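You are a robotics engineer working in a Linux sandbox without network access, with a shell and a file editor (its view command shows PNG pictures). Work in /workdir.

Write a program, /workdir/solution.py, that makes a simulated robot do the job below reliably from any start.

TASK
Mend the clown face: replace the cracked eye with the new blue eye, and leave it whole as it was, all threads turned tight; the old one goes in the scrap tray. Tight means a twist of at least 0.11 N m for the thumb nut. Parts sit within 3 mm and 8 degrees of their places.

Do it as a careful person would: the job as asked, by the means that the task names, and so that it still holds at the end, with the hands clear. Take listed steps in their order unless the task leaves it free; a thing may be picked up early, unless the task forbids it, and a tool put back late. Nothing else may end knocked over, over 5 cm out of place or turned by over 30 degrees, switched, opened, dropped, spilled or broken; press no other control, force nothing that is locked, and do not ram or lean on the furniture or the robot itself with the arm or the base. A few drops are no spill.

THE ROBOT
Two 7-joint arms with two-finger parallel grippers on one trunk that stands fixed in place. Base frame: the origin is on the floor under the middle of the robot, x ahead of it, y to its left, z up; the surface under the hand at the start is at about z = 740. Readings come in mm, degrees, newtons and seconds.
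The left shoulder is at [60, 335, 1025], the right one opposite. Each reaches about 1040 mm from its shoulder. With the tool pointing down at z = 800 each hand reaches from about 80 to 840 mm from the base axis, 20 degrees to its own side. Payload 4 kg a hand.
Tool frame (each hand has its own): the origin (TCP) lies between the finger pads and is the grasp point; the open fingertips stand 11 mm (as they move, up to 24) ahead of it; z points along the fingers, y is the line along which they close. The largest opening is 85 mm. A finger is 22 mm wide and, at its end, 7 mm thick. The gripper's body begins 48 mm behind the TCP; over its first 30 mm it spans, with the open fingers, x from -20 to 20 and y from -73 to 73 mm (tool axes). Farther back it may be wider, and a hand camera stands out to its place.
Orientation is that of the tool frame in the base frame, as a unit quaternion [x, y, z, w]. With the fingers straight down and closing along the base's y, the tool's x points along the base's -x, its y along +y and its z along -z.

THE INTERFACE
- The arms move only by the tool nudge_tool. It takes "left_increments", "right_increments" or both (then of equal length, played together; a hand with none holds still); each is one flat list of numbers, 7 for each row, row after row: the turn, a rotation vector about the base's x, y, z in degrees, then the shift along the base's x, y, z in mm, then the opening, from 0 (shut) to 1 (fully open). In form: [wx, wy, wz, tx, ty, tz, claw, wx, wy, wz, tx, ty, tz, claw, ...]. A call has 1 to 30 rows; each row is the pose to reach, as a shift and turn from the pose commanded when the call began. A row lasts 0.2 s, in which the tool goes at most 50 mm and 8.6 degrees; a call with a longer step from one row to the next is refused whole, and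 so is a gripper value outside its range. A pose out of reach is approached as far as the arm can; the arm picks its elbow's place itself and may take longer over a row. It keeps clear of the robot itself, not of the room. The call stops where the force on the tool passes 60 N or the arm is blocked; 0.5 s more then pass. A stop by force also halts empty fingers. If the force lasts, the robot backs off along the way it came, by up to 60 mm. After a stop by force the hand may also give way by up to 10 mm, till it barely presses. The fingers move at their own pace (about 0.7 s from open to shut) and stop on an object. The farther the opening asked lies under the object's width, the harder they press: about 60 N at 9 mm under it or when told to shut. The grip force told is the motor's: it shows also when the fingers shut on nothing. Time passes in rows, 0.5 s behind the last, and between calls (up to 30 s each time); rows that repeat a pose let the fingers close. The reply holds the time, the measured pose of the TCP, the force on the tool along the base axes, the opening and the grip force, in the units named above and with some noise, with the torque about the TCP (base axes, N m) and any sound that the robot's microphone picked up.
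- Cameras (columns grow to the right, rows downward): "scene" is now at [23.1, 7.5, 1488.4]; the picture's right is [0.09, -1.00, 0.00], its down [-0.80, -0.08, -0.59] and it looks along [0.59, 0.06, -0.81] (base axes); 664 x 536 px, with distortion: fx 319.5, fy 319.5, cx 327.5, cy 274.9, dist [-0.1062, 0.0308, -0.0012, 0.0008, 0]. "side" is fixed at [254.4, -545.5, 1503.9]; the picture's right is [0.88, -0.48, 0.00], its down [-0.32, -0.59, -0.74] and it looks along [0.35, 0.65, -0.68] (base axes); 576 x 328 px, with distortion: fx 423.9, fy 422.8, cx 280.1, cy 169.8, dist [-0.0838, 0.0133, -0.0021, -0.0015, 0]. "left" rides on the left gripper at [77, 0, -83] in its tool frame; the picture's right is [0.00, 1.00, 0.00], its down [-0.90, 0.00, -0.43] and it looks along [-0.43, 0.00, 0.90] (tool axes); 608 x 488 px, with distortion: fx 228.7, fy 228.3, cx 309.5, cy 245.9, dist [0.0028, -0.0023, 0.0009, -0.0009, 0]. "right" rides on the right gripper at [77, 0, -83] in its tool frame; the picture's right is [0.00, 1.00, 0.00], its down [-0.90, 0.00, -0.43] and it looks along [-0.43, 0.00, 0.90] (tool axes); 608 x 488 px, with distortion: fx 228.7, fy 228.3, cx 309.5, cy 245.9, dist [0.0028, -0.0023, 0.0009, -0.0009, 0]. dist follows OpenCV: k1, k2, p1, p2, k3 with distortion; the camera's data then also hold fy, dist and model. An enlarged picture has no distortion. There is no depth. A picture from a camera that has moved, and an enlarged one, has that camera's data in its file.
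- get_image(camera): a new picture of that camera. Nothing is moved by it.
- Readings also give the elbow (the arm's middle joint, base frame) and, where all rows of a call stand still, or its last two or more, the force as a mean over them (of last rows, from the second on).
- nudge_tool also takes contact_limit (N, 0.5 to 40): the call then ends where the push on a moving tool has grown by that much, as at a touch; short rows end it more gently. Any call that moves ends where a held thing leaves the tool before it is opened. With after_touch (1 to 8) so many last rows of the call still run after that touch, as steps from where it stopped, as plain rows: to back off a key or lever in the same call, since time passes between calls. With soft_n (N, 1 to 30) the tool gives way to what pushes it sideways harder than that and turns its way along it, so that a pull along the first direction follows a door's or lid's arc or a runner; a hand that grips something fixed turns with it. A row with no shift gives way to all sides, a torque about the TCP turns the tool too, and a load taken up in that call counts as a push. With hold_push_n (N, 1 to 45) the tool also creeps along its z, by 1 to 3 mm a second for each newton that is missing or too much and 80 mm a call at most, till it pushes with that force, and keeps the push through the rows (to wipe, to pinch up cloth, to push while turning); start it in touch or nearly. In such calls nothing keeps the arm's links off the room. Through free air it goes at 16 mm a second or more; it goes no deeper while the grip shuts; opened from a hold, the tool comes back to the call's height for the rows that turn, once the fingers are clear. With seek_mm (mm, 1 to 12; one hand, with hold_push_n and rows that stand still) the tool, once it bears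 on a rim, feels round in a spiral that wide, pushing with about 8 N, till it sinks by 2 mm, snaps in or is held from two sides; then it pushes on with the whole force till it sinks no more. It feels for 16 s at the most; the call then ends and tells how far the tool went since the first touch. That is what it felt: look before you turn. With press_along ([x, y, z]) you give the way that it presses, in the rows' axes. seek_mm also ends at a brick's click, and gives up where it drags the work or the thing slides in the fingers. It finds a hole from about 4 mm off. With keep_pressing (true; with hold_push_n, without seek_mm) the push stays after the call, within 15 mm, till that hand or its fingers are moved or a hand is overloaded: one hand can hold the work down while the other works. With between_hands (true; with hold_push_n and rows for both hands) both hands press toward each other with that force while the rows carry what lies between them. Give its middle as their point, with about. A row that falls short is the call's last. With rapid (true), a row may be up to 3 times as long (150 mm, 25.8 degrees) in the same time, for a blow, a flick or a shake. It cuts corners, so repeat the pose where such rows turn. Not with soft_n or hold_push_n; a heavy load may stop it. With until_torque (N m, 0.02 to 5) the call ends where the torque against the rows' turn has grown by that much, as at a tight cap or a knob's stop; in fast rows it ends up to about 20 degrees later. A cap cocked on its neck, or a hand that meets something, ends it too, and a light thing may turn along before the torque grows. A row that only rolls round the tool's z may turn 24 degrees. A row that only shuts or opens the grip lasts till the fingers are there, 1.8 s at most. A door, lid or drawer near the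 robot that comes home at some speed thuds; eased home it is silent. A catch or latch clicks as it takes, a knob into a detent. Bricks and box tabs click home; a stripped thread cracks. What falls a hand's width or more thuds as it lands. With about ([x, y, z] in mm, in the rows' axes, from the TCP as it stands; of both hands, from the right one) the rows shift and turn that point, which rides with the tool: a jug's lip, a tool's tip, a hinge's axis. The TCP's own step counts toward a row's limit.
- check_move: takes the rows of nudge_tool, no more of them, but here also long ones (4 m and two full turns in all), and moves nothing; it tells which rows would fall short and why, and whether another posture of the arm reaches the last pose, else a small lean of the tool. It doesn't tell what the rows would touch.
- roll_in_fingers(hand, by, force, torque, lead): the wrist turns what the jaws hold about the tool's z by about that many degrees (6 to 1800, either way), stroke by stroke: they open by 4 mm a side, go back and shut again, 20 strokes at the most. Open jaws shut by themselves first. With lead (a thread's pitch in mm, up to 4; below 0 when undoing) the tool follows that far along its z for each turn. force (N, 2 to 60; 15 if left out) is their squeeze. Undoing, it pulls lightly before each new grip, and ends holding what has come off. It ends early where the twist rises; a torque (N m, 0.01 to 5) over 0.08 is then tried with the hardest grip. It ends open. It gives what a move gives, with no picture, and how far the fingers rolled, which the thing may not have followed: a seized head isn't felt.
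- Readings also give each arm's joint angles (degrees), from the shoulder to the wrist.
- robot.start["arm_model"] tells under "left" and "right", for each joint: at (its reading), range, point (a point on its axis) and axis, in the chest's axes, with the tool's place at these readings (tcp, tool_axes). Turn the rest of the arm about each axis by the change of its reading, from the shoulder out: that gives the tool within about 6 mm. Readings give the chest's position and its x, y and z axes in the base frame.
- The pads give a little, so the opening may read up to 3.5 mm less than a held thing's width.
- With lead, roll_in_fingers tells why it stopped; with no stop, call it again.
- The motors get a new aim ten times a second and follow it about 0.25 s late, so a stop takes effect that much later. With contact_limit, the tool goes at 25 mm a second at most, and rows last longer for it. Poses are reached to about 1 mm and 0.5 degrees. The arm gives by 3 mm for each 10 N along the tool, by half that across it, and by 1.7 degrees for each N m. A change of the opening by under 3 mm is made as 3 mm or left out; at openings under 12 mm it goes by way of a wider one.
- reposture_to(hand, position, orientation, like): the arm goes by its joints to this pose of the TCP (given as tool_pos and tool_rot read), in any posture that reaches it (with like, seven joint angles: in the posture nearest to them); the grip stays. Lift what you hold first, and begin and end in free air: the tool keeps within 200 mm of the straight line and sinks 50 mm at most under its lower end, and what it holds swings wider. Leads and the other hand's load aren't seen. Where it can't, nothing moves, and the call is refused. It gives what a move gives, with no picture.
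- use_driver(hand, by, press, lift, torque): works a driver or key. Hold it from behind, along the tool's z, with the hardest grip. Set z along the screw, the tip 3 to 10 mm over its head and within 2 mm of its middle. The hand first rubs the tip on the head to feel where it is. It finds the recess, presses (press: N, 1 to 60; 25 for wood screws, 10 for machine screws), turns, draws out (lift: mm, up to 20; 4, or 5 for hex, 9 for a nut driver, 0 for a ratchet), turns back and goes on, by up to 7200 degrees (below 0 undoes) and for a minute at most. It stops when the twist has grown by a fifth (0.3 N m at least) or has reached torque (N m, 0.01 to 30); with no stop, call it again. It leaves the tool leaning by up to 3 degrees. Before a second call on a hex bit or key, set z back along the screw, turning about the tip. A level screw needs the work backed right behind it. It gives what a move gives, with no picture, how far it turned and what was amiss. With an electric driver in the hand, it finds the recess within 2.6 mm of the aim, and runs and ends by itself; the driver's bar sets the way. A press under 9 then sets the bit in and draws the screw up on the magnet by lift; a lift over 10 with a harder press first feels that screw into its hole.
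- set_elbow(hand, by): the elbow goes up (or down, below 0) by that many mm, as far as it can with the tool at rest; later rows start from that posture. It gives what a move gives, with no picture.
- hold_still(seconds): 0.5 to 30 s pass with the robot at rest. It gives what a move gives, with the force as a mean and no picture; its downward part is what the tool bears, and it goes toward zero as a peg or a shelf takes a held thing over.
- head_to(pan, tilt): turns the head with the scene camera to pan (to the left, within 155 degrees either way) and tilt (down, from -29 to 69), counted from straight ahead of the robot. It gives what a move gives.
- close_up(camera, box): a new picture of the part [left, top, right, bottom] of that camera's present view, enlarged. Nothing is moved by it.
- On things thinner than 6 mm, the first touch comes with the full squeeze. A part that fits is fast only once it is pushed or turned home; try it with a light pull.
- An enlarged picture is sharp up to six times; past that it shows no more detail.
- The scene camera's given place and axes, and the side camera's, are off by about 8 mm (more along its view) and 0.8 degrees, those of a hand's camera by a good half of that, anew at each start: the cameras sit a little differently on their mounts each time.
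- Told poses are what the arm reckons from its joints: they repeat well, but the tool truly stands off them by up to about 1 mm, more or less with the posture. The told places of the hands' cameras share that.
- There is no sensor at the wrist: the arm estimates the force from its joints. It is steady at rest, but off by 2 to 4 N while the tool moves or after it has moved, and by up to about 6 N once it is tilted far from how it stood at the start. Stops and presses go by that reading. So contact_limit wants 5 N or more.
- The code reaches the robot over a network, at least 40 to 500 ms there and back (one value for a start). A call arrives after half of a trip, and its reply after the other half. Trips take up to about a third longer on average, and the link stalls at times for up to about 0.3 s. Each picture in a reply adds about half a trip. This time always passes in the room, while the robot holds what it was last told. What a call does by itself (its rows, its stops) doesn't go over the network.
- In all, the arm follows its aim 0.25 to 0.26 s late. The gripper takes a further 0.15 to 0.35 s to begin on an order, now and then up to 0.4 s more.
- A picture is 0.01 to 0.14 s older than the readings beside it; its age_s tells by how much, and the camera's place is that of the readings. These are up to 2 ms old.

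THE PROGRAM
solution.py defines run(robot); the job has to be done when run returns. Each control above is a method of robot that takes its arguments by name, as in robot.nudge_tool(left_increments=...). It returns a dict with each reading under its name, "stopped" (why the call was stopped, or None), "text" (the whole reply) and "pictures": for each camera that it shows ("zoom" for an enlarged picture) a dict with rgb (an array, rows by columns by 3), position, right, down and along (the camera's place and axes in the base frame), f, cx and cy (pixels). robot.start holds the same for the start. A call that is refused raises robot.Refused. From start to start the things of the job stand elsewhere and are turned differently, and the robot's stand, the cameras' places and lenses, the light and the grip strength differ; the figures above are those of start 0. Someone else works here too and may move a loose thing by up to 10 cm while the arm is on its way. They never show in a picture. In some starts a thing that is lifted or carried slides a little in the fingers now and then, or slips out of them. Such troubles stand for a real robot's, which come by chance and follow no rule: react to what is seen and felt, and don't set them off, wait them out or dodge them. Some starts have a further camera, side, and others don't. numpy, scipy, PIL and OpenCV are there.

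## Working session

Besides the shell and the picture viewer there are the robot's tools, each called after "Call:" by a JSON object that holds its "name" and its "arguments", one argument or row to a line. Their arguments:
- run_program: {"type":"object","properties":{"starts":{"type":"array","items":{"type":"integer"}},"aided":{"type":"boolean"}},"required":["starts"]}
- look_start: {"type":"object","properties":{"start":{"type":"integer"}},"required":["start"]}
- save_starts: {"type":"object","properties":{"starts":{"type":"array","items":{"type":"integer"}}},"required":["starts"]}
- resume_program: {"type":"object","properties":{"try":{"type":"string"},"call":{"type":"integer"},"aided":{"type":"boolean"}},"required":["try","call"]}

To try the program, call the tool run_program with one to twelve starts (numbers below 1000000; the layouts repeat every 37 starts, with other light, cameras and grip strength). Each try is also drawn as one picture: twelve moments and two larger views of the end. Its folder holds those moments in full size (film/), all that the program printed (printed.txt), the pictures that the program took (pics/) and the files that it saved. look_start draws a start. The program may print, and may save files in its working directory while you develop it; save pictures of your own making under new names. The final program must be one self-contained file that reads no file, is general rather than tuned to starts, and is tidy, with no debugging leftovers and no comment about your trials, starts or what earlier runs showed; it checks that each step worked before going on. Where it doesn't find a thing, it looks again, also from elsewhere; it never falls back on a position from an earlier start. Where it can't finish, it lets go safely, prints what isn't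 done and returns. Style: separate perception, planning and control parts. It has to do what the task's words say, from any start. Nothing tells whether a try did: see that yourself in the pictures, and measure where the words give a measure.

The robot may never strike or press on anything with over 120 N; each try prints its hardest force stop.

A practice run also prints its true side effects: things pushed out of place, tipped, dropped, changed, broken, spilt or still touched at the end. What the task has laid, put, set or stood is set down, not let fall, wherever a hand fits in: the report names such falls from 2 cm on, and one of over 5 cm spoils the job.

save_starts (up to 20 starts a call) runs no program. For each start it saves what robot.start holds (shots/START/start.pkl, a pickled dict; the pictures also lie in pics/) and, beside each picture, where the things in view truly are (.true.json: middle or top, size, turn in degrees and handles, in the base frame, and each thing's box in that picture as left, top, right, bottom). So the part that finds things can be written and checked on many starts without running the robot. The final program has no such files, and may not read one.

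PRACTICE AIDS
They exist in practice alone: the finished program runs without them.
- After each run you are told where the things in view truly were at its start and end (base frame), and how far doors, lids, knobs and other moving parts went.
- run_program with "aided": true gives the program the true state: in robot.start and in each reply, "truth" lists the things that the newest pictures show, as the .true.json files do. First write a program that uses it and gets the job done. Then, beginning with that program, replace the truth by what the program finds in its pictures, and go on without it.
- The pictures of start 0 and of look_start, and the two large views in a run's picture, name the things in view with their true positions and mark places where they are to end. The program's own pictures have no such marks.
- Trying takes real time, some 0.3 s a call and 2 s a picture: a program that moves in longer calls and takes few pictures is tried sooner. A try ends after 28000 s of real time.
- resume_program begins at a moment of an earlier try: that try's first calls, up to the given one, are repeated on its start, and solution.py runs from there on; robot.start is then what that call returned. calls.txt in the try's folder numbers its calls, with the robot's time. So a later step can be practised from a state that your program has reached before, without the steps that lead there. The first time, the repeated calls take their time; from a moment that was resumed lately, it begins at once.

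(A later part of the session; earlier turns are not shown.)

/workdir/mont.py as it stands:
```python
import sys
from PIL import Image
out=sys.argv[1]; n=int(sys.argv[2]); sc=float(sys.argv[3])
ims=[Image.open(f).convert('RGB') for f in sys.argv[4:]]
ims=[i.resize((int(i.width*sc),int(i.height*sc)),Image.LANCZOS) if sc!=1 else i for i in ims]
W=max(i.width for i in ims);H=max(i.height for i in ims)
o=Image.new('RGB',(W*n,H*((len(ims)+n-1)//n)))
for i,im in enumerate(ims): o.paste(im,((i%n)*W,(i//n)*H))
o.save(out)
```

Call:
{"name": "run_program", "arguments": {
  "starts": [0],
  "aided": true
}}

```text
start 0: the program ran to its end; ended at 57 s after 51 calls; force stops 0; side effects: none; picture: runs/007_start0/film.png
truly, at the start (base frame, mm): blue eye middle [614.0, -47.0, 804.0], turned -90.0 degrees; blue eye middle [492.0, 14.0, 757.0], turned 76.0 degrees; face plate middle [605.0, -65.0, 818.0], turned -90.0 degrees; cracked eye middle [614.0, -83.0, 804.0], turned -90.0 degrees; mend scrap top [593.0, 78.0, 744.0], turned -128.0 degrees; pinned hair strip middle [541.0, 254.0, 756.0], turned 0.0 degrees; pinned hair strip middle [485.0, 254.0, 756.0], turned 0.0 degrees; pinned hair strip middle [597.0, 254.0, 756.0], turned 0.0 degrees; scrap tray middle [593.0, 78.0, 751.0], turned -128.0 degrees; pinned hair strip middle [653.0, 254.0, 756.0], turned 0.0 degrees; pinned hair strip middle [709.0, 254.0, 756.0], turned 0.0 degrees; pinned hair strip middle [765.0, 254.0, 756.0], turned 0.0 degrees; leaflet middle [843.0, -70.0, 873.0], turned -84.0 degrees
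truly, at the end (base frame, mm): blue eye middle [614.0, -47.0, 804.0], turned -90.0 degrees; blue eye middle [492.0, 14.0, 757.0], turned 76.0 degrees; face plate middle [605.0, -65.0, 818.0], turned -90.0 degrees; cracked eye middle [614.0, -83.0, 804.0], turned -90.0 degrees; mend scrap top [593.0, 78.0, 744.0], turned -128.0 degrees; scrap tray middle [593.0, 78.0, 751.0], turned -128.0 degrees; leaflet middle [843.0, -70.0, 873.0], turned -84.0 degrees; pinned hair strip middle [541.0, 254.0, 756.0], turned 0.0 degrees; pinned hair strip middle [485.0, 254.0, 756.0], turned 0.0 degrees; pinned hair strip middle [597.0, 254.0, 756.0], turned 0.0 degrees; pinned hair strip middle [653.0, 254.0, 756.0], turned 0.0 degrees; pinned hair strip middle [709.0, 254.0, 756.0], turned 0.0 degrees; pinned hair strip middle [765.0, 254.0, 756.0], turned 0.0 degrees
-0.2  0.3] [0.  0.  0.1] [1.0, -0.6, 0.3]
 20.3 [ 0.  -0.5  0. ] err [-0.4  0.3  0.2] [0. 0. 0.] [0.6, -0.8, 0.4]
 21.1 [ 0.  -0.5  0. ] err [ 0.  -0.3  0.2] [0. 0. 0.] [0.7, -0.9, 0.8]
 22.0 [ 0.  -0.5  0. ] err [0.  0.3 0.3] [0. 0. 0.] [0.6, -1.1, 0.7]
 22.8 [ 0.  -0.5  0. ] err [-0.1 -0.2  0.2] [0. 0. 0.] [0.4, -0.9, 0.2]
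 23.6 [ 0. -3.  0.] err [ 0.4 -0.5  0.2] [0.  0.  0.1] [0.4, 0.3, 0.8]
 24.4 [0. 3. 0.] err [-0.1 -0.3  0.4] [0. 0. 0.] [0.8, -0.1, -0.9]
 25.2 [0.  0.  0.5] err [-0.1 -0.2 -0.2] [0. 0. 0.] [1.0, 0.1, -1.1]
 26.1 [0.  0.  0.5] err [-0.1 -0.2 -0.6] [0. 0. 0.] [0.8, -0.1, -1.1]
 26.9 [0.  0.  0.5] err [ 0.  -0.2  0.2] [0. 0. 0.] [0.8, 0.5, -0.8]
 27.7 [0.  0.  0.5] err [ 0.1 -0.3 -0.4] [0. 0. 0.] [0.9, 0.7, -1.1]
 28.5 [ 0.   0.  -0.5] err [ 0.  -0.2  0.1] [0. 0. 0.] [1.3, 0.5, -0.9]
 29.4 [ 0.   0.  -0.5] err [ 0.  -0.2  0.6] [0. 0. 0.] [1.0, 0.6, -0.9]
 30.2 [ 0.   0.  -0.5] err [-0.1 -0.3  0. ] [0. 0. 0.] [0.9, 0.2, -0.8]
 31.0 [ 0.   0.  -0.5] err [-0.1 -0.3  0.6] [0. 0. 0.] [0.8, 0.3, -0.7]
 31.8 [ 0.  0. -3.] err [ 0.3 -0.3  0. ] [0. 0. 0.] [1.4, 0.1, -0.3]
 32.6 [0. 0. 3.] err [ 0.  -0.3  0.3] [0. 0. 0.] [0.9, 0.3, 0.2]
 33.5 [ 0.  0. 40.] err [-0.3 -0.3 -0.3] [0.1 0.  0. ] [0.8, -0.2, -0.3]
 34.4 [  0.   0. -40.] err [-0.4 -0.1 -0.3] [0.  0.1 0.1] [-0.1, 0.3, -1.0]
 35.2 [ 0.  0. 40.] err [ 0.3 -0.6 -0.2] [0.1 0.  0. ] [0.7, 0.8, -2.2]
 37.1 [  0.   0. -40.] err [ 0.  -0.7 -0.1] [0. 0. 0.] [0.9, -0.2, -0.3]
 38.3 [-50. -50.  40.] err [-1.  -1.2  0. ] [ 0.1 -0.1  0.1] [-0.6, -0.5, 0.2]
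 40.7 [ 50.  50. -40.] err [-0.3 -0.3  0.4] [0. 0. 0.] [-1.7, 0.6, -0.1]
 41.5 [ 0.  0. 40.] err [ 0.3 -0.3 -0.2] [ 0.1 -0.   0.1] [-0.2, -0.1, -1.7]
 42.4 [  0.   0. -40.] err [-0.6  0.2  0.6] [0.  0.  0.1] [-1.4, 0.5, -0.5]
 43.2 [ 0.  0. 40.] err [-0.1 -0.4  0.5] [0.1 0.  0. ] [-1.1, -0.4, -0.6]
 45.1 [  0.   0. -40.] err [-0.1 -0.5 -0.3] [0.  0.1 0. ] [0.0, 0.6, 0.0]
 46.4 [-50. -50.  40.] err [ 0.1 -0.2 -0.1] [0.1 0.  0. ] [-1.1, -0.3, -1.0]
 48.8 [ 50.  50. -40.] err [-0.2 -0.6  0.3] [0. 0. 0.] [0.7, -0.1, -1.8]
 49.7 [ 0.  0. 40.] err [ 0.3 -0.7 -0.5] [0. 0. 0.] [1.3, -0.4, -1.1]
 50.5 [  0.   0. -40.] err [0.1 0.5 0.8] [0.  0.  0.1] [1.0, 0.5, 1.3]
 51.3 [ 0.  0. 40.] err [-0.2 -0.2  0. ] [0.1 0.  0. ] [0.6, 0.1, -0.8]
 53.1 [  0.   0. -40.] err [ 0.3 -0.1 -0.3] [0.  0.1 0. ] [-0.6, 0.2, 1.5]
 54.4 [-50. -50.  40.] err [-0.1 -0.3  0. ] [ 0.1 -0.1  0.1] [0.1, -0.6, -1.1]
 56.8 [ 50.  50. -40.] err [-0.2 -0.2  0.1] [0. 0. 0.] [0.8, -0.6, 0.0]
```

```bash
cd /workdir; cat > dev/base.py <<'E'
import numpy as np, json, pickle
from scipy.spatial.transform import Rotation as Rot
DOWN=np.diag([-1.,1.,-1.])
def down(yaw=0.,pitch=0.,roll=0.):
    return Rot.from_euler('z',yaw,degrees=True).as_matrix()@Rot.from_euler('y',pitch,degrees=True).as_matrix()@Rot.from_euler('x',roll,degrees=True).as_matrix()@DOWN
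class Arm:
    def __init__(s,robot,side,p=None,R=None,mm=None):
        s.robot=robot;s.side=side;s.r=robot.start;s.mm=min(85,s.r[side+'_opening']) if mm is None else mm
        s.cp=s.pos if p is None else np.array(p,float); s.cR=s.R if R is None else R
    def get(s,k): return s.r[s.side+'_'+k]
    @property
    def pos(s): return np.array(s.get('tool_pos'))
    @property
    def R(s): return Rot.from_quat(s.get('tool_rot')).as_matrix()
    def show(s,tag=''):
        e=Rot.from_matrix(s.R@DOWN).as_euler('xyz',degrees=True).round(1)
        print(f"[{s.r['time']:.0f}] {tag} p={s.pos} err={(s.pos-s.cp).round(1)} e={e} F={s.get('ft_force')} Tz={s.get('ft_torque')[2]} o={s.get('opening')} g={s.get('grip_force')}")
        for l in s.r['text'].split('\n'):
            if not l.startswith(('time','left_','right_','chest','head pan')) and 'joints allow' not in l: print('     >',l[:200])
    def play(s,poses,tag='',quiet=False,**k):
        rows=[[*Rot.from_matrix(R@s.cR.T).as_rotvec(degrees=True),*(p-s.cp),mm/85.] for p,R,mm in poses]
        s.r=s.robot.nudge_tool(**{s.side+'_increments':[float(v) for r in rows for v in r]},**k)
        p,R,mm=poses[-1]
        if s.r['stopped']:
            d=p-s.cp; L=np.linalg.norm(d)
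            p=s.cp+d/L*((s.pos-s.cp)@d/L) if L>1 else s.cp
            w=Rot.from_matrix(R@s.cR.T).as_rotvec(); L=np.linalg.norm(w)
            R=Rot.from_rotvec(w/L*(Rot.from_matrix(s.R@s.cR.T).as_rotvec()@w/L)).as_matrix()@s.cR if L>.01 else s.cR
        s.cp,s.cR,s.mm=p,R,mm
        if not quiet: s.show(tag)
        return s.r
    def move(s,p=None,R=None,mm=None,step=40.,hold=0,turn=8.,**k):
        mm=s.mm if mm is None else mm
        d=np.zeros(3) if p is None else np.array(p,float)-s.cp
        w=np.zeros(3) if R is None else Rot.from_matrix(R@s.cR.T).as_rotvec(degrees=True)
        n=int(max(1,np.ceil(np.linalg.norm(d)/step),np.ceil(np.linalg.norm(w)/turn)))
        return s.play([(s.cp+d*i/n,Rot.from_rotvec(w*i/n,degrees=True).as_matrix()@s.cR,mm) for i in list(range(1,n+1))+[n]*hold],**k)
    def by(s,d,**k): return s.move(s.cp+np.array(d,float),**k)
    def grip(s,mm,tag='grip',**k): return s.move(mm=mm,tag=tag,**k)
    def call(s,name,**k):
        s.r=getattr(s.robot,name)(**k); s.show(name); s.cp,s.cR=s.pos,s.R; return s.r
    def pic(s,cam=None):
        r=s.robot.get_image(camera=cam or s.side); s.truth=r.get('truth'); return r['pictures'][cam or s.side]
    def zoom(s,P,half,cam=None):
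        R=s.R; c=dict(position=s.pos+R@[77,0,-83],right=R@[0,1,0],down=R@[-.902,0,-.431],along=R@[-.431,0,.902],cx=309.5,cy=245.9,f=228.7);H,W=488,608
        if cam=='scene': c=dict(position=np.array([23.1,7.5,1488.4]),right=np.array([.0945,-.9955,0]),down=np.array([-.8041,-.0763,-.5896]),along=np.array([.587,.0557,-.8077]),cx=327.5,cy=274.9,f=319.5);H,W=536,664
        d=np.array(P)-c['position']; z=d@c['along']; u=c['cx']+c['f']*(d@c['right'])/z; v=c['cy']+c['f']*(d@c['down'])/z
        h=c['f']*half/z; w=h*W/H
        box=[int(max(0,u-w)),int(max(0,v-h)),int(min(W,u+w)),int(min(H,v+h))]
        r=s.robot.close_up(camera=cam or s.side,box=box); s.truth=r.get('truth'); return r['pictures']['zoom']
    def tell(s,*names):
        for t in s.truth or []:
            if t['name'] in names: print('      T',t['name'],t['centre'],t['yaw'],t['tilt'],t['foot_top_z'])
E
cat > dev/x.py <<'E'
def run(robot):
    a=Arm(robot,'right')
    N=np.array([584.,-65,807])
    a.move([584,-65,850],down(-25),mm=25)
    a.move([584,-65,827.5],contact_limit=6)
    for i in range(60):
        p=a.cp.copy()
        a.play([(p,down(-25),10)]+[(p+[0,0,.5*k],down(-25+50*k/3),10) for k in (1,2,3)]+[(p+[0,0,2],down(25),10)]*2,tag=f'stroke {i}')
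        if i%3==0: a.zoom(N,30); a.tell('thumb nut')
        if a.pos[2]>a.cp[2]-.8: 
            a.by([0,0,2],hold=2)
            if a.pos[2]>a.cp[2]-1: break
        z=a.pos[2]
        p=np.array([584,-65,z])
        a.play([(p,down(25),10),(p,down(25),25)]+[(p,down(25-50*k/3),25) for k in (1,2,3)],quiet=True)
    a.zoom(N,30); a.tell('thumb nut')
    a.by([0,0,25]); a.move(R=down())
    a.zoom(N+[0,0,15],40); a.tell('thumb nut','blue eye','cracked eye','eye clamp')
E
cat dev/base.py dev/x.py > solution.py
```

```text
(no output)
```

Call:
{"name": "resume_program", "arguments": {
  "try": "004_start0",
  "call": 26,
  "aided": true
}}

```text
start 0: the program ran to its end; ended at 303 s after 145 calls; force stops 0; side effects: none; picture: runs/008_start0/film.png
truly, at the start (base frame, mm): blue eye middle [614.0, -47.0, 804.0], turned -90.0 degrees; blue eye middle [492.0, 14.0, 757.0], turned 76.0 degrees; face plate middle [605.0, -65.0, 818.0], turned -90.0 degrees; cracked eye middle [614.0, -83.0, 804.0], turned -90.0 degrees; mend scrap top [593.0, 78.0, 744.0], turned -128.0 degrees; pinned hair strip middle [541.0, 254.0, 756.0], turned 0.0 degrees; pinned hair strip middle [485.0, 254.0, 756.0], turned 0.0 degrees; pinned hair strip middle [597.0, 254.0, 756.0], turned 0.0 degrees; scrap tray middle [593.0, 78.0, 751.0], turned -128.0 degrees; pinned hair strip middle [653.0, 254.0, 756.0], turned 0.0 degrees; pinned hair strip middle [709.0, 254.0, 756.0], turned 0.0 degrees; pinned hair strip middle [765.0, 254.0, 756.0], turned 0.0 degrees; leaflet middle [843.0, -70.0, 873.0], turned -84.0 degrees
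truly, at the end (base frame, mm): blue eye middle [614.0, -46.0, 804.0], turned -90.0 degrees; blue eye middle [492.0, 14.0, 757.0], turned 76.0 degrees; eye clamp middle [602.0, -65.0, 798.0], turned -87.0 degrees; thumb nut middle [585.0, -66.0, 814.0], turned 6.0 degrees; face plate middle [490.0, -201.0, 766.0], turned -90.0 degrees; cracked eye middle [615.0, -82.0, 804.0], turned -87.0 degrees; mend scrap top [593.0, 78.0, 744.0], turned -128.0 degrees; scrap tray middle [593.0, 78.0, 751.0], turned -128.0 degrees; leaflet middle [843.0, -70.0, 873.0], turned -84.0 degrees; pinned hair strip middle [485.0, 254.0, 756.0], turned 0.0 degrees; pinned hair strip middle [541.0, 254.0, 756.0], turned 0.0 degrees; pinned hair strip middle [597.0, 254.0, 756.0], turned 0.0 degrees; pinned hair strip middle [653.0, 254.0, 756.0], turned 0.0 degrees; pinned hair strip middle [709.0, 254.0, 756.0], turned 0.0 degrees; pinned hair strip middle [765.0, 254.0, 756.0], turned 0.0 degrees
z=0.02 o=17.6 g=35.7
[257] stroke 48 p=[583.7 -65.6 830.2] err=[-0.3 -0.6 -0.7] e=[ 0.3 -0.1 25. ] F=[-0.1, 1.0, 0.2] Tz=0.01 o=17.6 g=35.5
      T thumb nut [584.0, -65.0, 815.0] -43.0 0 [810.0, 821.0]
[258]  p=[583.3 -65.5 831.6] err=[-0.7 -0.5 -1.3] e=[ 0.3 -0.2 25. ] F=[1.3, 1.3, -1.8] Tz=-0.07 o=17.6 g=35.7
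[262] stroke 49 p=[583.9 -65.5 833.1] err=[-0.1 -0.5 -0.5] e=[ 0.1 -0.  25.1] F=[1.8, 0.4, -1.1] Tz=-0.11 o=17.6 g=35.4
[264]  p=[583.9 -65.3 834.5] err=[-0.1 -0.3 -1.1] e=[ 0.   0.  25.1] F=[2.0, 0.3, -1.0] Tz=-0.11 o=17.6 g=35.8
[268] stroke 50 p=[583.4 -65.6 835.2] err=[-0.6 -0.6 -1.3] e=[ 0.1 -0.1 25.2] F=[0.4, 1.1, -0.4] Tz=0.07 o=17.6 g=35.8
[272] stroke 51 p=[583.6 -65.3 836.4] err=[-0.4 -0.3 -0.8] e=[ 0.1 -0.4 25. ] F=[1.6, 1.4, -0.2] Tz=0.01 o=17.6 g=36.3
      T thumb nut [584.0, -65.0, 816.0] 92.0 1 [810.0, 821.0]
[277] stroke 52 p=[584.  -65.3 837.5] err=[ 0.  -0.3 -0.9] e=[ 0.1 -0.1 25.2] F=[0.3, 1.5, -0.9] Tz=-0.01 o=17.6 g=36.1
[281] stroke 53 p=[583.8 -65.3 838.3] err=[-0.2 -0.3 -1.2] e=[ 0.1 -0.2 25.2] F=[2.1, 3.4, -1.6] Tz=0.09 o=17.6 g=36.0
[286] stroke 54 p=[584.2 -65.4 839.3] err=[ 0.2 -0.4 -1. ] e=[ 0.4  0.  25.4] F=[1.3, 2.2, -0.4] Tz=0.01 o=17.6 g=36.3
      T thumb nut [584.0, -65.0, 815.0] -134.0 0 [809.0, 820.0]
[290] stroke 55 p=[583.7 -65.5 840.5] err=[-0.3 -0.5 -0.8] e=[ 0.2 -0.  25.1] F=[-0.1, 1.2, -1.0] Tz=0.0 o=17.6 g=35.7
[295] stroke 56 p=[583.8 -65.5 841.7] err=[-0.2 -0.5 -0.8] e=[ 0.2 -0.5 25.3] F=[1.5, 1.8, 0.4] Tz=-0.02 o=17.6 g=36.7
[299] stroke 57 p=[583.3 -65.5 843.2] err=[-0.7 -0.5  0. ] e=[ 0.4 -0.1 25.3] F=[-0.5, 1.3, 1.9] Tz=-0.08 o=10.8 g=1.0
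     > stopped in row 6 (right hand): the held thing left the tool; the commanded pose is now the measured one
      T thumb nut [585.0, -66.0, 814.0] 6.0 22 [804.0, 824.0]
[301]  p=[583.4 -65.4 845.3] err=[-0.6 -0.4  0.1] e=[ 0.3 -0.2 25.2] F=[-0.2, 0.0, 0.1] Tz=-0.14 o=10.8 g=0.0
      T thumb nut [585.0, -66.0, 814.0] 6.0 23 [804.0, 825.0]
[302]  p=[583.1 -65.6 870.3] err=[-0.9 -0.6  0.1] e=[ 0.3 -0.2 25.2] F=[0.5, 0.0, -1.1] Tz=-0.11 o=10.8 g=0.0
[303]  p=[583.1 -65.2 870.5] err=[-0.9 -0.2  0.3] e=[ 0.2 -0.2 -0.1] F=[0.8, 0.2, -0.5] Tz=0.02 o=10.8 g=0.0
      T blue eye [614.0, -46.0, 804.0] -90.0 0 [787.0, 822.0]
      T blue eye [492.0, 14.0, 757.0] 76.0 0 [740.0, 775.0]
      T eye clamp [602.0, -65.0, 798.0] -87.0 0 [793.0, 802.0]
      T thumb nut [585.0, -66.0, 814.0] 6.0 23 [804.0, 825.0]
      T cracked eye [615.0, -82.0, 804.0] -87.0 0 [787.0, 822.0]
```

```bash
cd /workdir; head -40 runs/008_start0/printed.txt
```

```text
[32]  p=[583.9 -65.4 849.4] err=[-0.1 -0.4 -0.6] e=[ -0.2  -0.  -24.7] F=[1.2, -0.6, -0.5] Tz=-0.04 o=25.2 g=0.0
[33]  p=[583.5 -65.5 827.3] err=[-0.5 -0.5 -0.2] e=[ -0.2  -0.  -24.5] F=[0.0, -0.1, 0.0] Tz=-0.05 o=25.2 g=0.1
[36] stroke 0 p=[583.9 -64.8 827.3] err=[-0.1  0.2 -2.2] e=[-0.1 -0.1 25.2] F=[1.1, 3.6, -5.3] Tz=0.03 o=17.6 g=34.8
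      T thumb nut [584.0, -65.0, 808.0] -42.0 0 [802.0, 813.0]
[40] stroke 1 p=[584.4 -64.6 827.5] err=[ 0.4  0.4 -1.8] e=[-0.1 -0.3 25.2] F=[2.0, 3.2, -3.5] Tz=0.05 o=17.6 g=35.8
[45] stroke 2 p=[584.6 -64.6 828.1] err=[ 0.6  0.4 -1.4] e=[-0.  -0.1 25.3] F=[2.0, 2.3, -2.5] Tz=-0.02 o=17.6 g=35.6
[49] stroke 3 p=[584.  -64.8 828. ] err=[ 0.   0.2 -2.1] e=[ 0.2 -0.2 25.1] F=[-0.1, 4.3, -5.4] Tz=-0.04 o=17.6 g=36.2
      T thumb nut [584.0, -65.0, 808.0] 93.0 0 [802.0, 813.0]
[54] stroke 4 p=[583.9 -64.8 828. ] err=[-0.1  0.2 -2. ] e=[ 0.   0.  25.5] F=[0.1, 2.9, -4.2] Tz=0.0 o=17.6 g=36.1
[58] stroke 5 p=[584.3 -64.5 827.4] err=[ 0.3  0.5 -2.6] e=[-0.2 -0.2 25.4] F=[2.7, 2.5, -5.3] Tz=-0.05 o=17.6 g=35.1
[63] stroke 6 p=[584.2 -64.7 827.9] err=[ 0.2  0.3 -1.5] e=[-0.  -0.1 25. ] F=[1.0, 3.6, -5.3] Tz=-0.1 o=17.6 g=36.3
      T thumb nut [584.0, -65.0, 808.0] -132.0 0 [803.0, 814.0]
[68] stroke 7 p=[584.  -64.6 828.2] err=[ 0.   0.4 -1.7] e=[-0.1 -0.1 25.1] F=[1.4, 3.0, -3.1] Tz=-0.11 o=17.6 g=36.3
[72] stroke 8 p=[584.2 -64.6 828.4] err=[ 0.2  0.4 -1.8] e=[ 0.2 -0.2 25. ] F=[3.6, 3.0, -3.4] Tz=0.03 o=17.6 g=35.1
[77] stroke 9 p=[584.2 -64.7 827.8] err=[ 0.2  0.3 -2.6] e=[ 0.2 -0.2 25.1] F=[-0.1, 1.8, -4.5] Tz=-0.02 o=17.6 g=35.9
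      T thumb nut [584.0, -65.0, 809.0] 2.0 0 [803.0, 814.0]
[82] stroke 10 p=[583.5 -64.8 826.6] err=[-0.5  0.2 -3.2] e=[ 0.  -0.4 25.1] F=[3.6, 2.5, -3.4] Tz=-0.05 o=17.6 g=35.9
[87] stroke 11 p=[583.9 -64.9 826.4] err=[-0.1  0.1 -2.2] e=[ 0.1 -0.2 25.4] F=[3.5, 2.6, -3.1] Tz=-0.12 o=17.6 g=35.3
[92] stroke 12 p=[583.7 -64.9 826.2] err=[-0.3  0.1 -2.2] e=[-0.  -0.2 25.1] F=[2.9, 2.4, -3.1] Tz=-0.16 o=17.6 g=35.2
      T thumb nut [584.0, -65.0, 809.0] 139.0 0 [804.0, 815.0]
[97] stroke 13 p=[584.  -64.8 826.2] err=[ 0.   0.2 -2. ] e=[-0.1 -0.3 25.1] F=[3.1, 0.9, -3.0] Tz=-0.09 o=17.6 g=34.6
[101] stroke 14 p=[583.8 -64.7 826.2] err=[-0.2  0.3 -2. ] e=[-0.  -0.2 25.1] F=[2.8, 3.2, -2.8] Tz=0.07 o=17.6 g=34.7
[106] stroke 15 p=[584.  -64.6 826. ] err=[ 0.   0.4 -2.2] e=[-0.  -0.2 25.1] F=[3.8, 2.7, -2.7] Tz=0.04 o=17.6 g=35.4
      T thumb nut [584.0, -65.0, 809.0] -86.0 0 [804.0, 815.0]
[110] stroke 16 p=[583.6 -65.  826.2] err=[-0.4  0.  -1.8] e=[-0.2 -0.2 25.4] F=[-0.6, 3.7, -1.2] Tz=-0.11 o=17.6 g=35.7
[115] stroke 17 p=[583.8 -64.7 826.3] err=[-0.2  0.3 -1.9] e=[-0.  -0.2 25. ] F=[3.5, 3.6, -2.7] Tz=-0.04 o=17.6 g=35.9
[120] stroke 18 p=[583.9 -65.  826.3] err=[-0.1  0.  -2. ] e=[-0.  -0.1 25.2] F=[1.8, 4.5, -1.2] Tz=0.04 o=17.6 g=35.7
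      T thumb nut [584.0, -65.0, 810.0] 49.0 0 [804.0, 815.0]
[124] stroke 19 p=[583.3 -64.8 826.2] err=[-0.7  0.2 -2.1] e=[-0.1 -0.3 25.1] F=[2.5, 1.4, -2.9] Tz=-0.02 o=17.6 g=35.9
[128] stroke 20 p=[584.2 -64.7 826.2] err=[ 0.2  0.3 -2. ] e=[-0.1 -0.4 25. ] F=[3.6, 5.0, -2.3] Tz=-0.09 o=17.6 g=35.3
[133] stroke 21 p=[584.2 -64.8 826.5] err=[ 0.2  0.2 -1.7] e=[ 0.2 -0.3 25.2] F=[3.6, 3.1, -2.4] Tz=-0.07 o=17.6 g=35.3
      T thumb nut [584.0, -65.0, 810.0] -177.0 0 [805.0, 816.0]
[138] stroke 22 p=[583.8 -64.9 826.2] err=[-0.2  0.1 -2.3] e=[-0.  -0.2 25. ] F=[2.9, 4.0, -2.3] Tz=-0.04 o=17.6 g=35.1
[142] stroke 23 p=[583.9 -65.  826.2] err=[-0.1  0.  -2. ] e=[ 0.  -0.4 25. ] F=[2.7, 4.1, -3.0] Tz=-0.04 o=17.6 g=34.5
[147] stroke 24 p=[583.7 -64.9 826.3] err=[-0.3  0.1 -1.9] e=[ 0.  -0.4 25.2] F=[3.9, 3.5, -2.6] Tz=-0.12 o=17.6 g=35.7
      T thumb nut [584.0, -65.0, 811.0] -42.0 0 [805.0, 816.0]
[151] stroke 25 p=[584.2 -64.7 826.5] err=[ 0.2  0.3 -1.8] e=[ 0.  -0.4 24.8] F=[4.7, 3.9, -1.6] Tz=0.02 o=17.6 g=35.2
[156] stroke 26 p=[583.9 -64.9 826.3] err=[-0.1  0.1 -2.2] e=[ 0.  -0.4 25.3] F=[2.8, 4.0, -4.2] Tz=-0.05 o=17.6 g=34.9
[160] stroke 27 p=[584.  -64.9 826.1] err=[ 0.   0.1 -2.2] e=[ 0.  -0.4 25.2] F=[2.9, 2.7, -3.7] Tz=-0.04 o=17.6 g=34.9
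      T thumb nut [584.0, -65.0, 811.0] 94.0 0 [805.0, 816.0]
```

```bash
cd /workdir; sed -n 52,72p runs/008_start0/printed.txt | cut -c1-120; python3 mont.py m0.png 3 0.7 $(ls runs/008_start0/pics/*zoom.png | sed -n '8p;14p;16p;17p;20p;22p')
```

```text
      T thumb nut [584.0, -65.0, 812.0] 138.0 0 [807.0, 818.0]
[206] stroke 37 p=[584.1 -64.8 826.3] err=[ 0.1  0.2 -2.1] e=[-0.  -0.2 25.2] F=[3.0, 3.1, -1.9] Tz=0.04 o=17.6 g=35.6
[210] stroke 38 p=[583.8 -65.  826.3] err=[-0.2  0.  -2. ] e=[ 0.  -0.4 25.1] F=[3.7, 1.9, -3.0] Tz=0.02 o=17.6 g=35.2
[215] stroke 39 p=[583.6 -64.9 826.3] err=[-0.4  0.1 -2. ] e=[ 0.1 -0.1 25.3] F=[2.3, 4.2, -1.3] Tz=-0.04 o=17.6 g=35.5
      T thumb nut [584.0, -65.0, 812.0] -87.0 0 [807.0, 818.0]
[219] stroke 40 p=[584.1 -64.7 826.5] err=[ 0.1  0.3 -1.8] e=[ 0.1 -0.2 25. ] F=[3.8, 2.8, -2.4] Tz=0.04 o=17.3 g=35.3
[224] stroke 41 p=[584.2 -64.6 826.3] err=[ 0.2  0.4 -2.2] e=[-0.  -0.2 25.1] F=[3.6, 3.0, -3.0] Tz=0.07 o=17.6 g=35.7
[228] stroke 42 p=[584.2 -64.6 826.4] err=[ 0.2  0.4 -1.9] e=[-0.1 -0.3 25.2] F=[3.0, 4.6, -2.4] Tz=0.01 o=17.6 g=34.9
      T thumb nut [584.0, -65.0, 813.0] 49.0 0 [807.0, 818.0]
[233] stroke 43 p=[584.3 -64.4 826.3] err=[ 0.3  0.6 -2.1] e=[-0.  -0.2 25.2] F=[2.2, 3.0, -3.1] Tz=0.0 o=17.6 g=35.1
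[237] stroke 44 p=[584.1 -64.5 826.2] err=[ 0.1  0.5 -2.1] e=[ 0.  -0.4 25. ] F=[2.6, 2.8, -2.9] Tz=-0.05 o=17.6 g=35.9
[242] stroke 45 p=[583.7 -64.7 826.3] err=[-0.3  0.3 -1.9] e=[-0.1 -0.3 25.1] F=[1.4, 2.7, -2.2] Tz=-0.03 o=17.6 g=35.1
      T thumb nut [584.0, -65.0, 813.0] -176.0 0 [808.0, 819.0]
[246] stroke 46 p=[583.6 -64.7 826.3] err=[-0.4  0.3 -2. ] e=[ 0.1 -0.2 25.1] F=[1.4, 3.4, -1.7] Tz=0.01 o=17.6 g=36.1
[251] stroke 47 p=[583.9 -64.8 827.7] err=[-0.1  0.2 -0.6] e=[ 0.3 -0.2 25. ] F=[2.3, 3.1, 0.7] Tz=0.07 o=17.6 g=35.5
[252]  p=[583.8 -65.3 828.9] err=[-0.2 -0.3 -1.4] e=[ 0.3 -0.1 25. ] F=[3.3, 3.0, -1.2] Tz=0.02 o=17.6 g=35.7
[257] stroke 48 p=[583.7 -65.6 830.2] err=[-0.3 -0.6 -0.7] e=[ 0.3 -0.1 25. ] F=[-0.1, 1.0, 0.2] Tz=0.01 o=17.6 g=35.5
      T thumb nut [584.0, -65.0, 815.0] -43.0 0 [810.0, 821.0]
[258]  p=[583.3 -65.5 831.6] err=[-0.7 -0.5 -1.3] e=[ 0.3 -0.2 25. ] F=[1.3, 1.3, -1.8] Tz=-0.07 o=17.6 g=35.7
[262] stroke 49 p=[583.9 -65.5 833.1] err=[-0.1 -0.5 -0.5] e=[ 0.1 -0.  25.1] F=[1.8, 0.4, -1.1] Tz=-0.11 o=17.6 g=35.4
[264]  p=[583.9 -65.3 834.5] err=[-0.1 -0.3 -1.1] e=[ 0.   0.  25.1] F=[2.0, 0.3, -1.0] Tz=-0.11 o=17.6 g=35.8
```

View /workdir/m0.png

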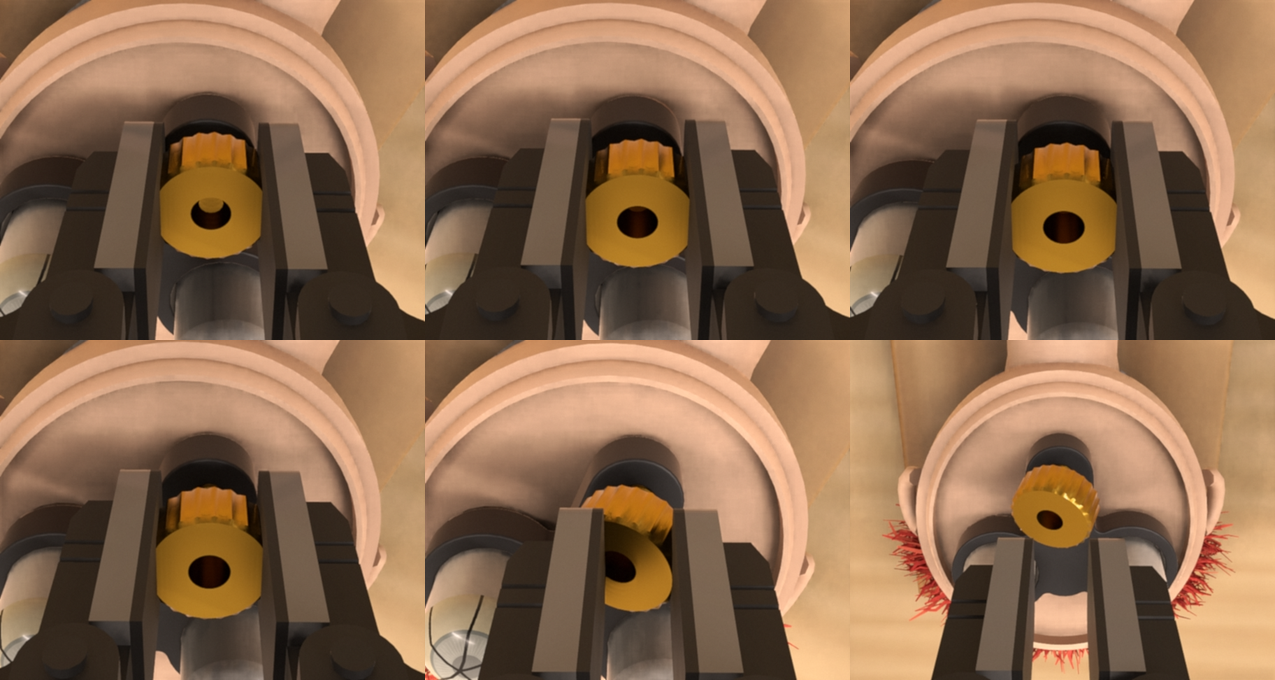

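```bash
cd /workdir
cat > dev/x.py <<'E'
def run(robot):
    a=Arm(robot,'right')
    N=np.array([584.,-65,0]); A=38; D=5
    def at(yaw,z,mm): return (N+[0,0,z]+down(yaw)@[D,0,0],down(yaw),mm)
    p,R,_=at(-A,850,0); a.move(p,R,mm=24)
    p,R,_=at(-A,827.5,0); a.move(p,R,contact_limit=6)
    z=827.5
    for i in range(10):
        rows=[]
        for j in range(3):
            rows+=[at(-A,z,12)]+[at(-A+A*k/2,z+.05*k,12) for k in (1,2,3,4)]; z+=.15
            rows+=[at(A,z,24)]+[at(A-A*k/2,z,24) for k in (1,2,3,4)]
        a.play(rows,tag=f'strokes {i}')
        if i%2==0 or i>6: a.zoom(N+[0,0,810],30); a.tell('thumb nut','blue eye','cracked eye','eye clamp') if i%4==0 else a.tell('thumb nut')
    a.move([584,-65,833],down()); a.zoom(N+[0,0,810],30); a.tell('thumb nut')
    a.grip(8); a.by([0,0,5],hold=2); a.zoom(N+[0,0,810],30); a.tell('thumb nut')
E
cat dev/base.py dev/x.py > solution.py
```

```text
(no output)
```

Call:
{"name": "resume_program", "arguments": {
  "try": "004_start0",
  "call": 26,
  "aided": true
}}

```text
start 0: the program ran to its end; ended at 156 s after 24 calls; force stops 0; side effects: mend nut is still touched; picture: runs/009_start0/film.png
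truly, at the start (base frame, mm): blue eye middle [614.0, -47.0, 804.0], turned -90.0 degrees; blue eye middle [492.0, 14.0, 757.0], turned 76.0 degrees; face plate middle [605.0, -65.0, 818.0], turned -90.0 degrees; cracked eye middle [614.0, -83.0, 804.0], turned -90.0 degrees; mend scrap top [593.0, 78.0, 744.0], turned -128.0 degrees; pinned hair strip middle [541.0, 254.0, 756.0], turned 0.0 degrees; pinned hair strip middle [485.0, 254.0, 756.0], turned 0.0 degrees; pinned hair strip middle [597.0, 254.0, 756.0], turned 0.0 degrees; scrap tray middle [593.0, 78.0, 751.0], turned -128.0 degrees; pinned hair strip middle [653.0, 254.0, 756.0], turned 0.0 degrees; pinned hair strip middle [709.0, 254.0, 756.0], turned 0.0 degrees; pinned hair strip middle [765.0, 254.0, 756.0], turned 0.0 degrees; leaflet middle [843.0, -70.0, 873.0], turned -84.0 degrees
truly, at the end (base frame, mm): blue eye middle [614.0, -47.0, 804.0], turned -90.0 degrees; blue eye middle [492.0, 14.0, 757.0], turned 76.0 degrees; eye clamp middle [602.0, -65.0, 798.0], turned -90.0 degrees; thumb nut middle [584.0, -65.0, 817.0], turned 1.0 degrees; face plate middle [490.0, -201.0, 766.0], turned -90.0 degrees; cracked eye middle [614.0, -83.0, 804.0], turned -90.0 degrees; mend scrap top [593.0, 78.0, 744.0], turned -128.0 degrees; scrap tray middle [593.0, 78.0, 751.0], turned -128.0 degrees; leaflet middle [843.0, -70.0, 873.0], turned -84.0 degrees; pinned hair strip middle [485.0, 254.0, 756.0], turned 0.0 degrees; pinned hair strip middle [541.0, 254.0, 756.0], turned 0.0 degrees; pinned hair strip middle [597.0, 254.0, 756.0], turned 0.0 degrees; pinned hair strip middle [653.0, 254.0, 756.0], turned 0.0 degrees; pinned hair strip middle [709.0, 254.0, 756.0], turned 0.0 degrees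; pinned hair strip middle [765.0, 254.0, 756.0], turned 0.0 degrees
     T cracked eye [614.0, -83.0, 804.0] -90.0 0 [787.0, 822.0]
[58] strokes 1 p=[579.4 -63.1 827.9] err=[-0.7 -1.2 -0.5] e=[  0.1   0.  -38.1] F=[-0.9, -0.4, -0.8] Tz=-0.16 o=23.8 g=0.1
[69] strokes 2 p=[580.4 -63.4 828.3] err=[ 0.3 -1.5 -0.5] e=[  0.1   0.  -38.3] F=[0.2, -0.5, -1.2] Tz=-0.04 o=23.8 g=0.0
      T thumb nut [584.0, -65.0, 809.0] -146.0 0 [804.0, 815.0]
[81] strokes 3 p=[580.  -63.3 828.4] err=[-0.1 -1.4 -0.9] e=[  0.1  -0.1 -38.2] F=[0.2, 1.0, -0.6] Tz=-0.17 o=23.8 g=0.1
[93] strokes 4 p=[580.2 -62.6 829.4] err=[ 0.1 -0.7 -0.3] e=[ -0.1  -0.  -37.9] F=[1.3, 0.6, -0.4] Tz=-0.02 o=23.8 g=0.1
      T blue eye [614.0, -47.0, 804.0] -90.0 0 [787.0, 822.0]
      T blue eye [492.0, 14.0, 757.0] 76.0 0 [740.0, 775.0]
      T eye clamp [602.0, -65.0, 798.0] -90.0 0 [793.0, 802.0]
      T thumb nut [584.0, -65.0, 811.0] -56.0 0 [805.0, 816.0]
      T cracked eye [614.0, -83.0, 804.0] -90.0 0 [787.0, 822.0]
[105] strokes 5 p=[579.8 -63.  829.5] err=[-0.3 -1.1 -0.7] e=[  0.3  -0.1 -38.1] F=[-0.7, 0.5, -1.6] Tz=-0.08 o=23.8 g=0.1
[116] strokes 6 p=[579.7 -63.  830. ] err=[-0.4 -1.1 -0.6] e=[  0.1   0.  -38.3] F=[-0.1, 0.8, -0.4] Tz=-0.22 o=23.8 g=0.0
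      T thumb nut [584.0, -65.0, 812.0] 34.0 0 [806.0, 817.0]
[128] strokes 7 p=[580.1 -62.6 829.9] err=[ 0.  -0.7 -1.2] e=[  0.1  -0.3 -38.3] F=[-0.4, -0.2, -0.4] Tz=0.0 o=23.8 g=0.0
      T thumb nut [584.0, -65.0, 812.0] -102.0 0 [807.0, 818.0]
[139] strokes 8 p=[580.2 -63.1 830.7] err=[ 0.1 -1.2 -0.8] e=[  0.2   0.1 -38.2] F=[0.5, 1.1, -0.1] Tz=-0.1 o=23.8 g=0.0
      T blue eye [614.0, -47.0, 804.0] -90.0 0 [787.0, 822.0]
      T blue eye [492.0, 14.0, 757.0] 76.0 0 [740.0, 775.0]
      T eye clamp [602.0, -65.0, 798.0] -90.0 0 [793.0, 802.0]
      T thumb nut [584.0, -65.0, 813.0] 123.0 0 [808.0, 819.0]
      T cracked eye [614.0, -83.0, 804.0] -90.0 0 [787.0, 822.0]
[151] strokes 9 p=[580.8 -63.1 831.5] err=[ 0.7 -1.2 -0.5] e=[  0.1  -0.3 -38.3] F=[0.3, 1.3, -0.7] Tz=-0.02 o=23.8 g=0.0
      T thumb nut [584.0, -65.0, 813.0] 1.0 0 [808.0, 819.0]
[153]  p=[582.8 -66.  830.8] err=[-1.2 -1.  -2.2] e=[ 0.1 -0.1  0.1] F=[-0.9, 0.0, -1.9] Tz=-0.03 o=23.8 g=0.1
      T thumb nut [584.0, -65.0, 813.0] 1.0 0 [808.0, 819.0]
[154] grip p=[582.7 -65.4 832.2] err=[-1.3 -0.4 -0.8] e=[ 0.2 -0.1  0.2] F=[-0.2, 2.0, -1.8] Tz=-0.13 o=18.7 g=59.5
[156]  p=[582.9 -65.7 835.9] err=[-1.1 -0.7 -2.1] e=[ 0.2 -0.1  0.2] F=[-0.4, 2.8, -3.6] Tz=-0.16 o=18.7 g=59.2
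      T thumb nut [584.0, -65.0, 817.0] 1.0 0 [812.0, 823.0]
```

```bash
cd /workdir; grep -v "492.0" runs/009_start0/printed.txt | head -20 | cut -c1-130
```

```text
[32]  p=[579.9 -62.6 849.3] err=[-0.2 -0.7 -0.7] e=[ -0.1  -0.  -37.9] F=[-0.3, -0.8, -0.2] Tz=0.03 o=24.1 g=0.0
[33]  p=[579.5 -62.1 827.2] err=[-0.6 -0.2 -0.3] e=[ -0.3   0.  -37.7] F=[0.9, 0.3, 0.1] Tz=-0.05 o=24.1 g=0.1
[46] strokes 0 p=[579.2 -63.1 826.8] err=[-0.9 -1.2 -1.1] e=[  0.1  -0.3 -37.7] F=[0.0, 0.4, -0.2] Tz=0.11 o=23.8 g=0.2
      T blue eye [614.0, -47.0, 804.0] -90.0 0 [787.0, 822.0]
      T eye clamp [602.0, -65.0, 798.0] -90.0 0 [793.0, 802.0]
      T thumb nut [584.0, -65.0, 808.0] 124.0 0 [803.0, 814.0]
      T cracked eye [614.0, -83.0, 804.0] -90.0 0 [787.0, 822.0]
[58] strokes 1 p=[579.4 -63.1 827.9] err=[-0.7 -1.2 -0.5] e=[  0.1   0.  -38.1] F=[-0.9, -0.4, -0.8] Tz=-0.16 o=23.8 g=0.1
[69] strokes 2 p=[580.4 -63.4 828.3] err=[ 0.3 -1.5 -0.5] e=[  0.1   0.  -38.3] F=[0.2, -0.5, -1.2] Tz=-0.04 o=23.8 g=0.0
      T thumb nut [584.0, -65.0, 809.0] -146.0 0 [804.0, 815.0]
[81] strokes 3 p=[580.  -63.3 828.4] err=[-0.1 -1.4 -0.9] e=[  0.1  -0.1 -38.2] F=[0.2, 1.0, -0.6] Tz=-0.17 o=23.8 g=0.1
[93] strokes 4 p=[580.2 -62.6 829.4] err=[ 0.1 -0.7 -0.3] e=[ -0.1  -0.  -37.9] F=[1.3, 0.6, -0.4] Tz=-0.02 o=23.8 g=0.1
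      T blue eye [614.0, -47.0, 804.0] -90.0 0 [787.0, 822.0]
      T eye clamp [602.0, -65.0, 798.0] -90.0 0 [793.0, 802.0]
      T thumb nut [584.0, -65.0, 811.0] -56.0 0 [805.0, 816.0]
      T cracked eye [614.0, -83.0, 804.0] -90.0 0 [787.0, 822.0]
[105] strokes 5 p=[579.8 -63.  829.5] err=[-0.3 -1.1 -0.7] e=[  0.3  -0.1 -38.1] F=[-0.7, 0.5, -1.6] Tz=-0.08 o=23.8 g=0.1
[116] strokes 6 p=[579.7 -63.  830. ] err=[-0.4 -1.1 -0.6] e=[  0.1   0.  -38.3] F=[-0.1, 0.8, -0.4] Tz=-0.22 o=23.8 g=0.0
      T thumb nut [584.0, -65.0, 812.0] 34.0 0 [806.0, 817.0]
[128] strokes 7 p=[580.1 -62.6 829.9] err=[ 0.  -0.7 -1.2] e=[  0.1  -0.3 -38.3] F=[-0.4, -0.2, -0.4] Tz=0.0 o=23.8 g=0.0
```

```bash
cd /workdir; tail -2 runs/009_start0/calls.txt; cat > dev/x.py <<'E'
def run(robot):
    a=Arm(robot,'right',mm=8)
    a.by([0,0,6],hold=2); a.by([0,0,20]); a.zoom(a.pos-[0,0,20],30); a.tell('thumb nut')
    a.move([450,-80,860]); a.move([450,-80,775]); a.move([450,-80,755],contact_limit=5,step=3)
    a.grip(26); a.by([0,0,50]); a.zoom([450,-80,745],30); a.tell('thumb nut')
    a.move([670,-65,880]); a.zoom([602,-65,798],45)
    a.move([590,-65,860],mm=24); a.zoom([602,-65,798],45)
    a.move([586,-65,860]); a.move([586,-65,817.5],contact_limit=6); a.zoom([596,-65,798],40)
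    a.grip(5); a.tell('eye clamp')
    a.by([0,0,10],step=3,hold=1); a.by([0,0,30],step=6,hold=1); a.zoom(a.pos+[15,0,-20],40); a.tell('eye clamp','cracked eye','blue eye')
    a.move([440,-10,860]); a.move([440,-10,775]); a.move([440,-10,755],contact_limit=5,step=3)
    a.grip(26); a.by([0,0,50]); a.zoom([455,-10,745],45); a.tell('eye clamp')
    a.move([530,-10,850]); a.zoom([455,-10,745],40)
    a.move([670,-65,880]); a.zoom([602,-65,798],45)
    a.move([614,-83,860],down(-60),mm=28); a.zoom([602,-65,798],45)
    a.move([614,-83,827],contact_limit=6); a.grip(8); a.zoom([614,-83,805],35)
    a.by([0,0,10],step=3,hold=1); a.by([0,0,30],step=10,hold=1); a.zoom(a.pos+[0,0,-20],35); a.tell('cracked eye')
    a.move([593,78,870]); a.move([593,78,795]); a.move([593,78,775],contact_limit=5,step=3)
    a.grip(28); a.by([0,0,60]); a.zoom([593,78,750],60); a.tell('cracked eye')
    a.move([593,78,880],down()); a.move([670,-65,880]); a.zoom([602,-65,798],45)
    a.move([600,-65,870]); a.zoom([602,-65,798],45)
E
cat dev/base.py dev/x.py > solution.py
```

```text
49 155.6 s nudge_tool
50 155.7 s close_up
```

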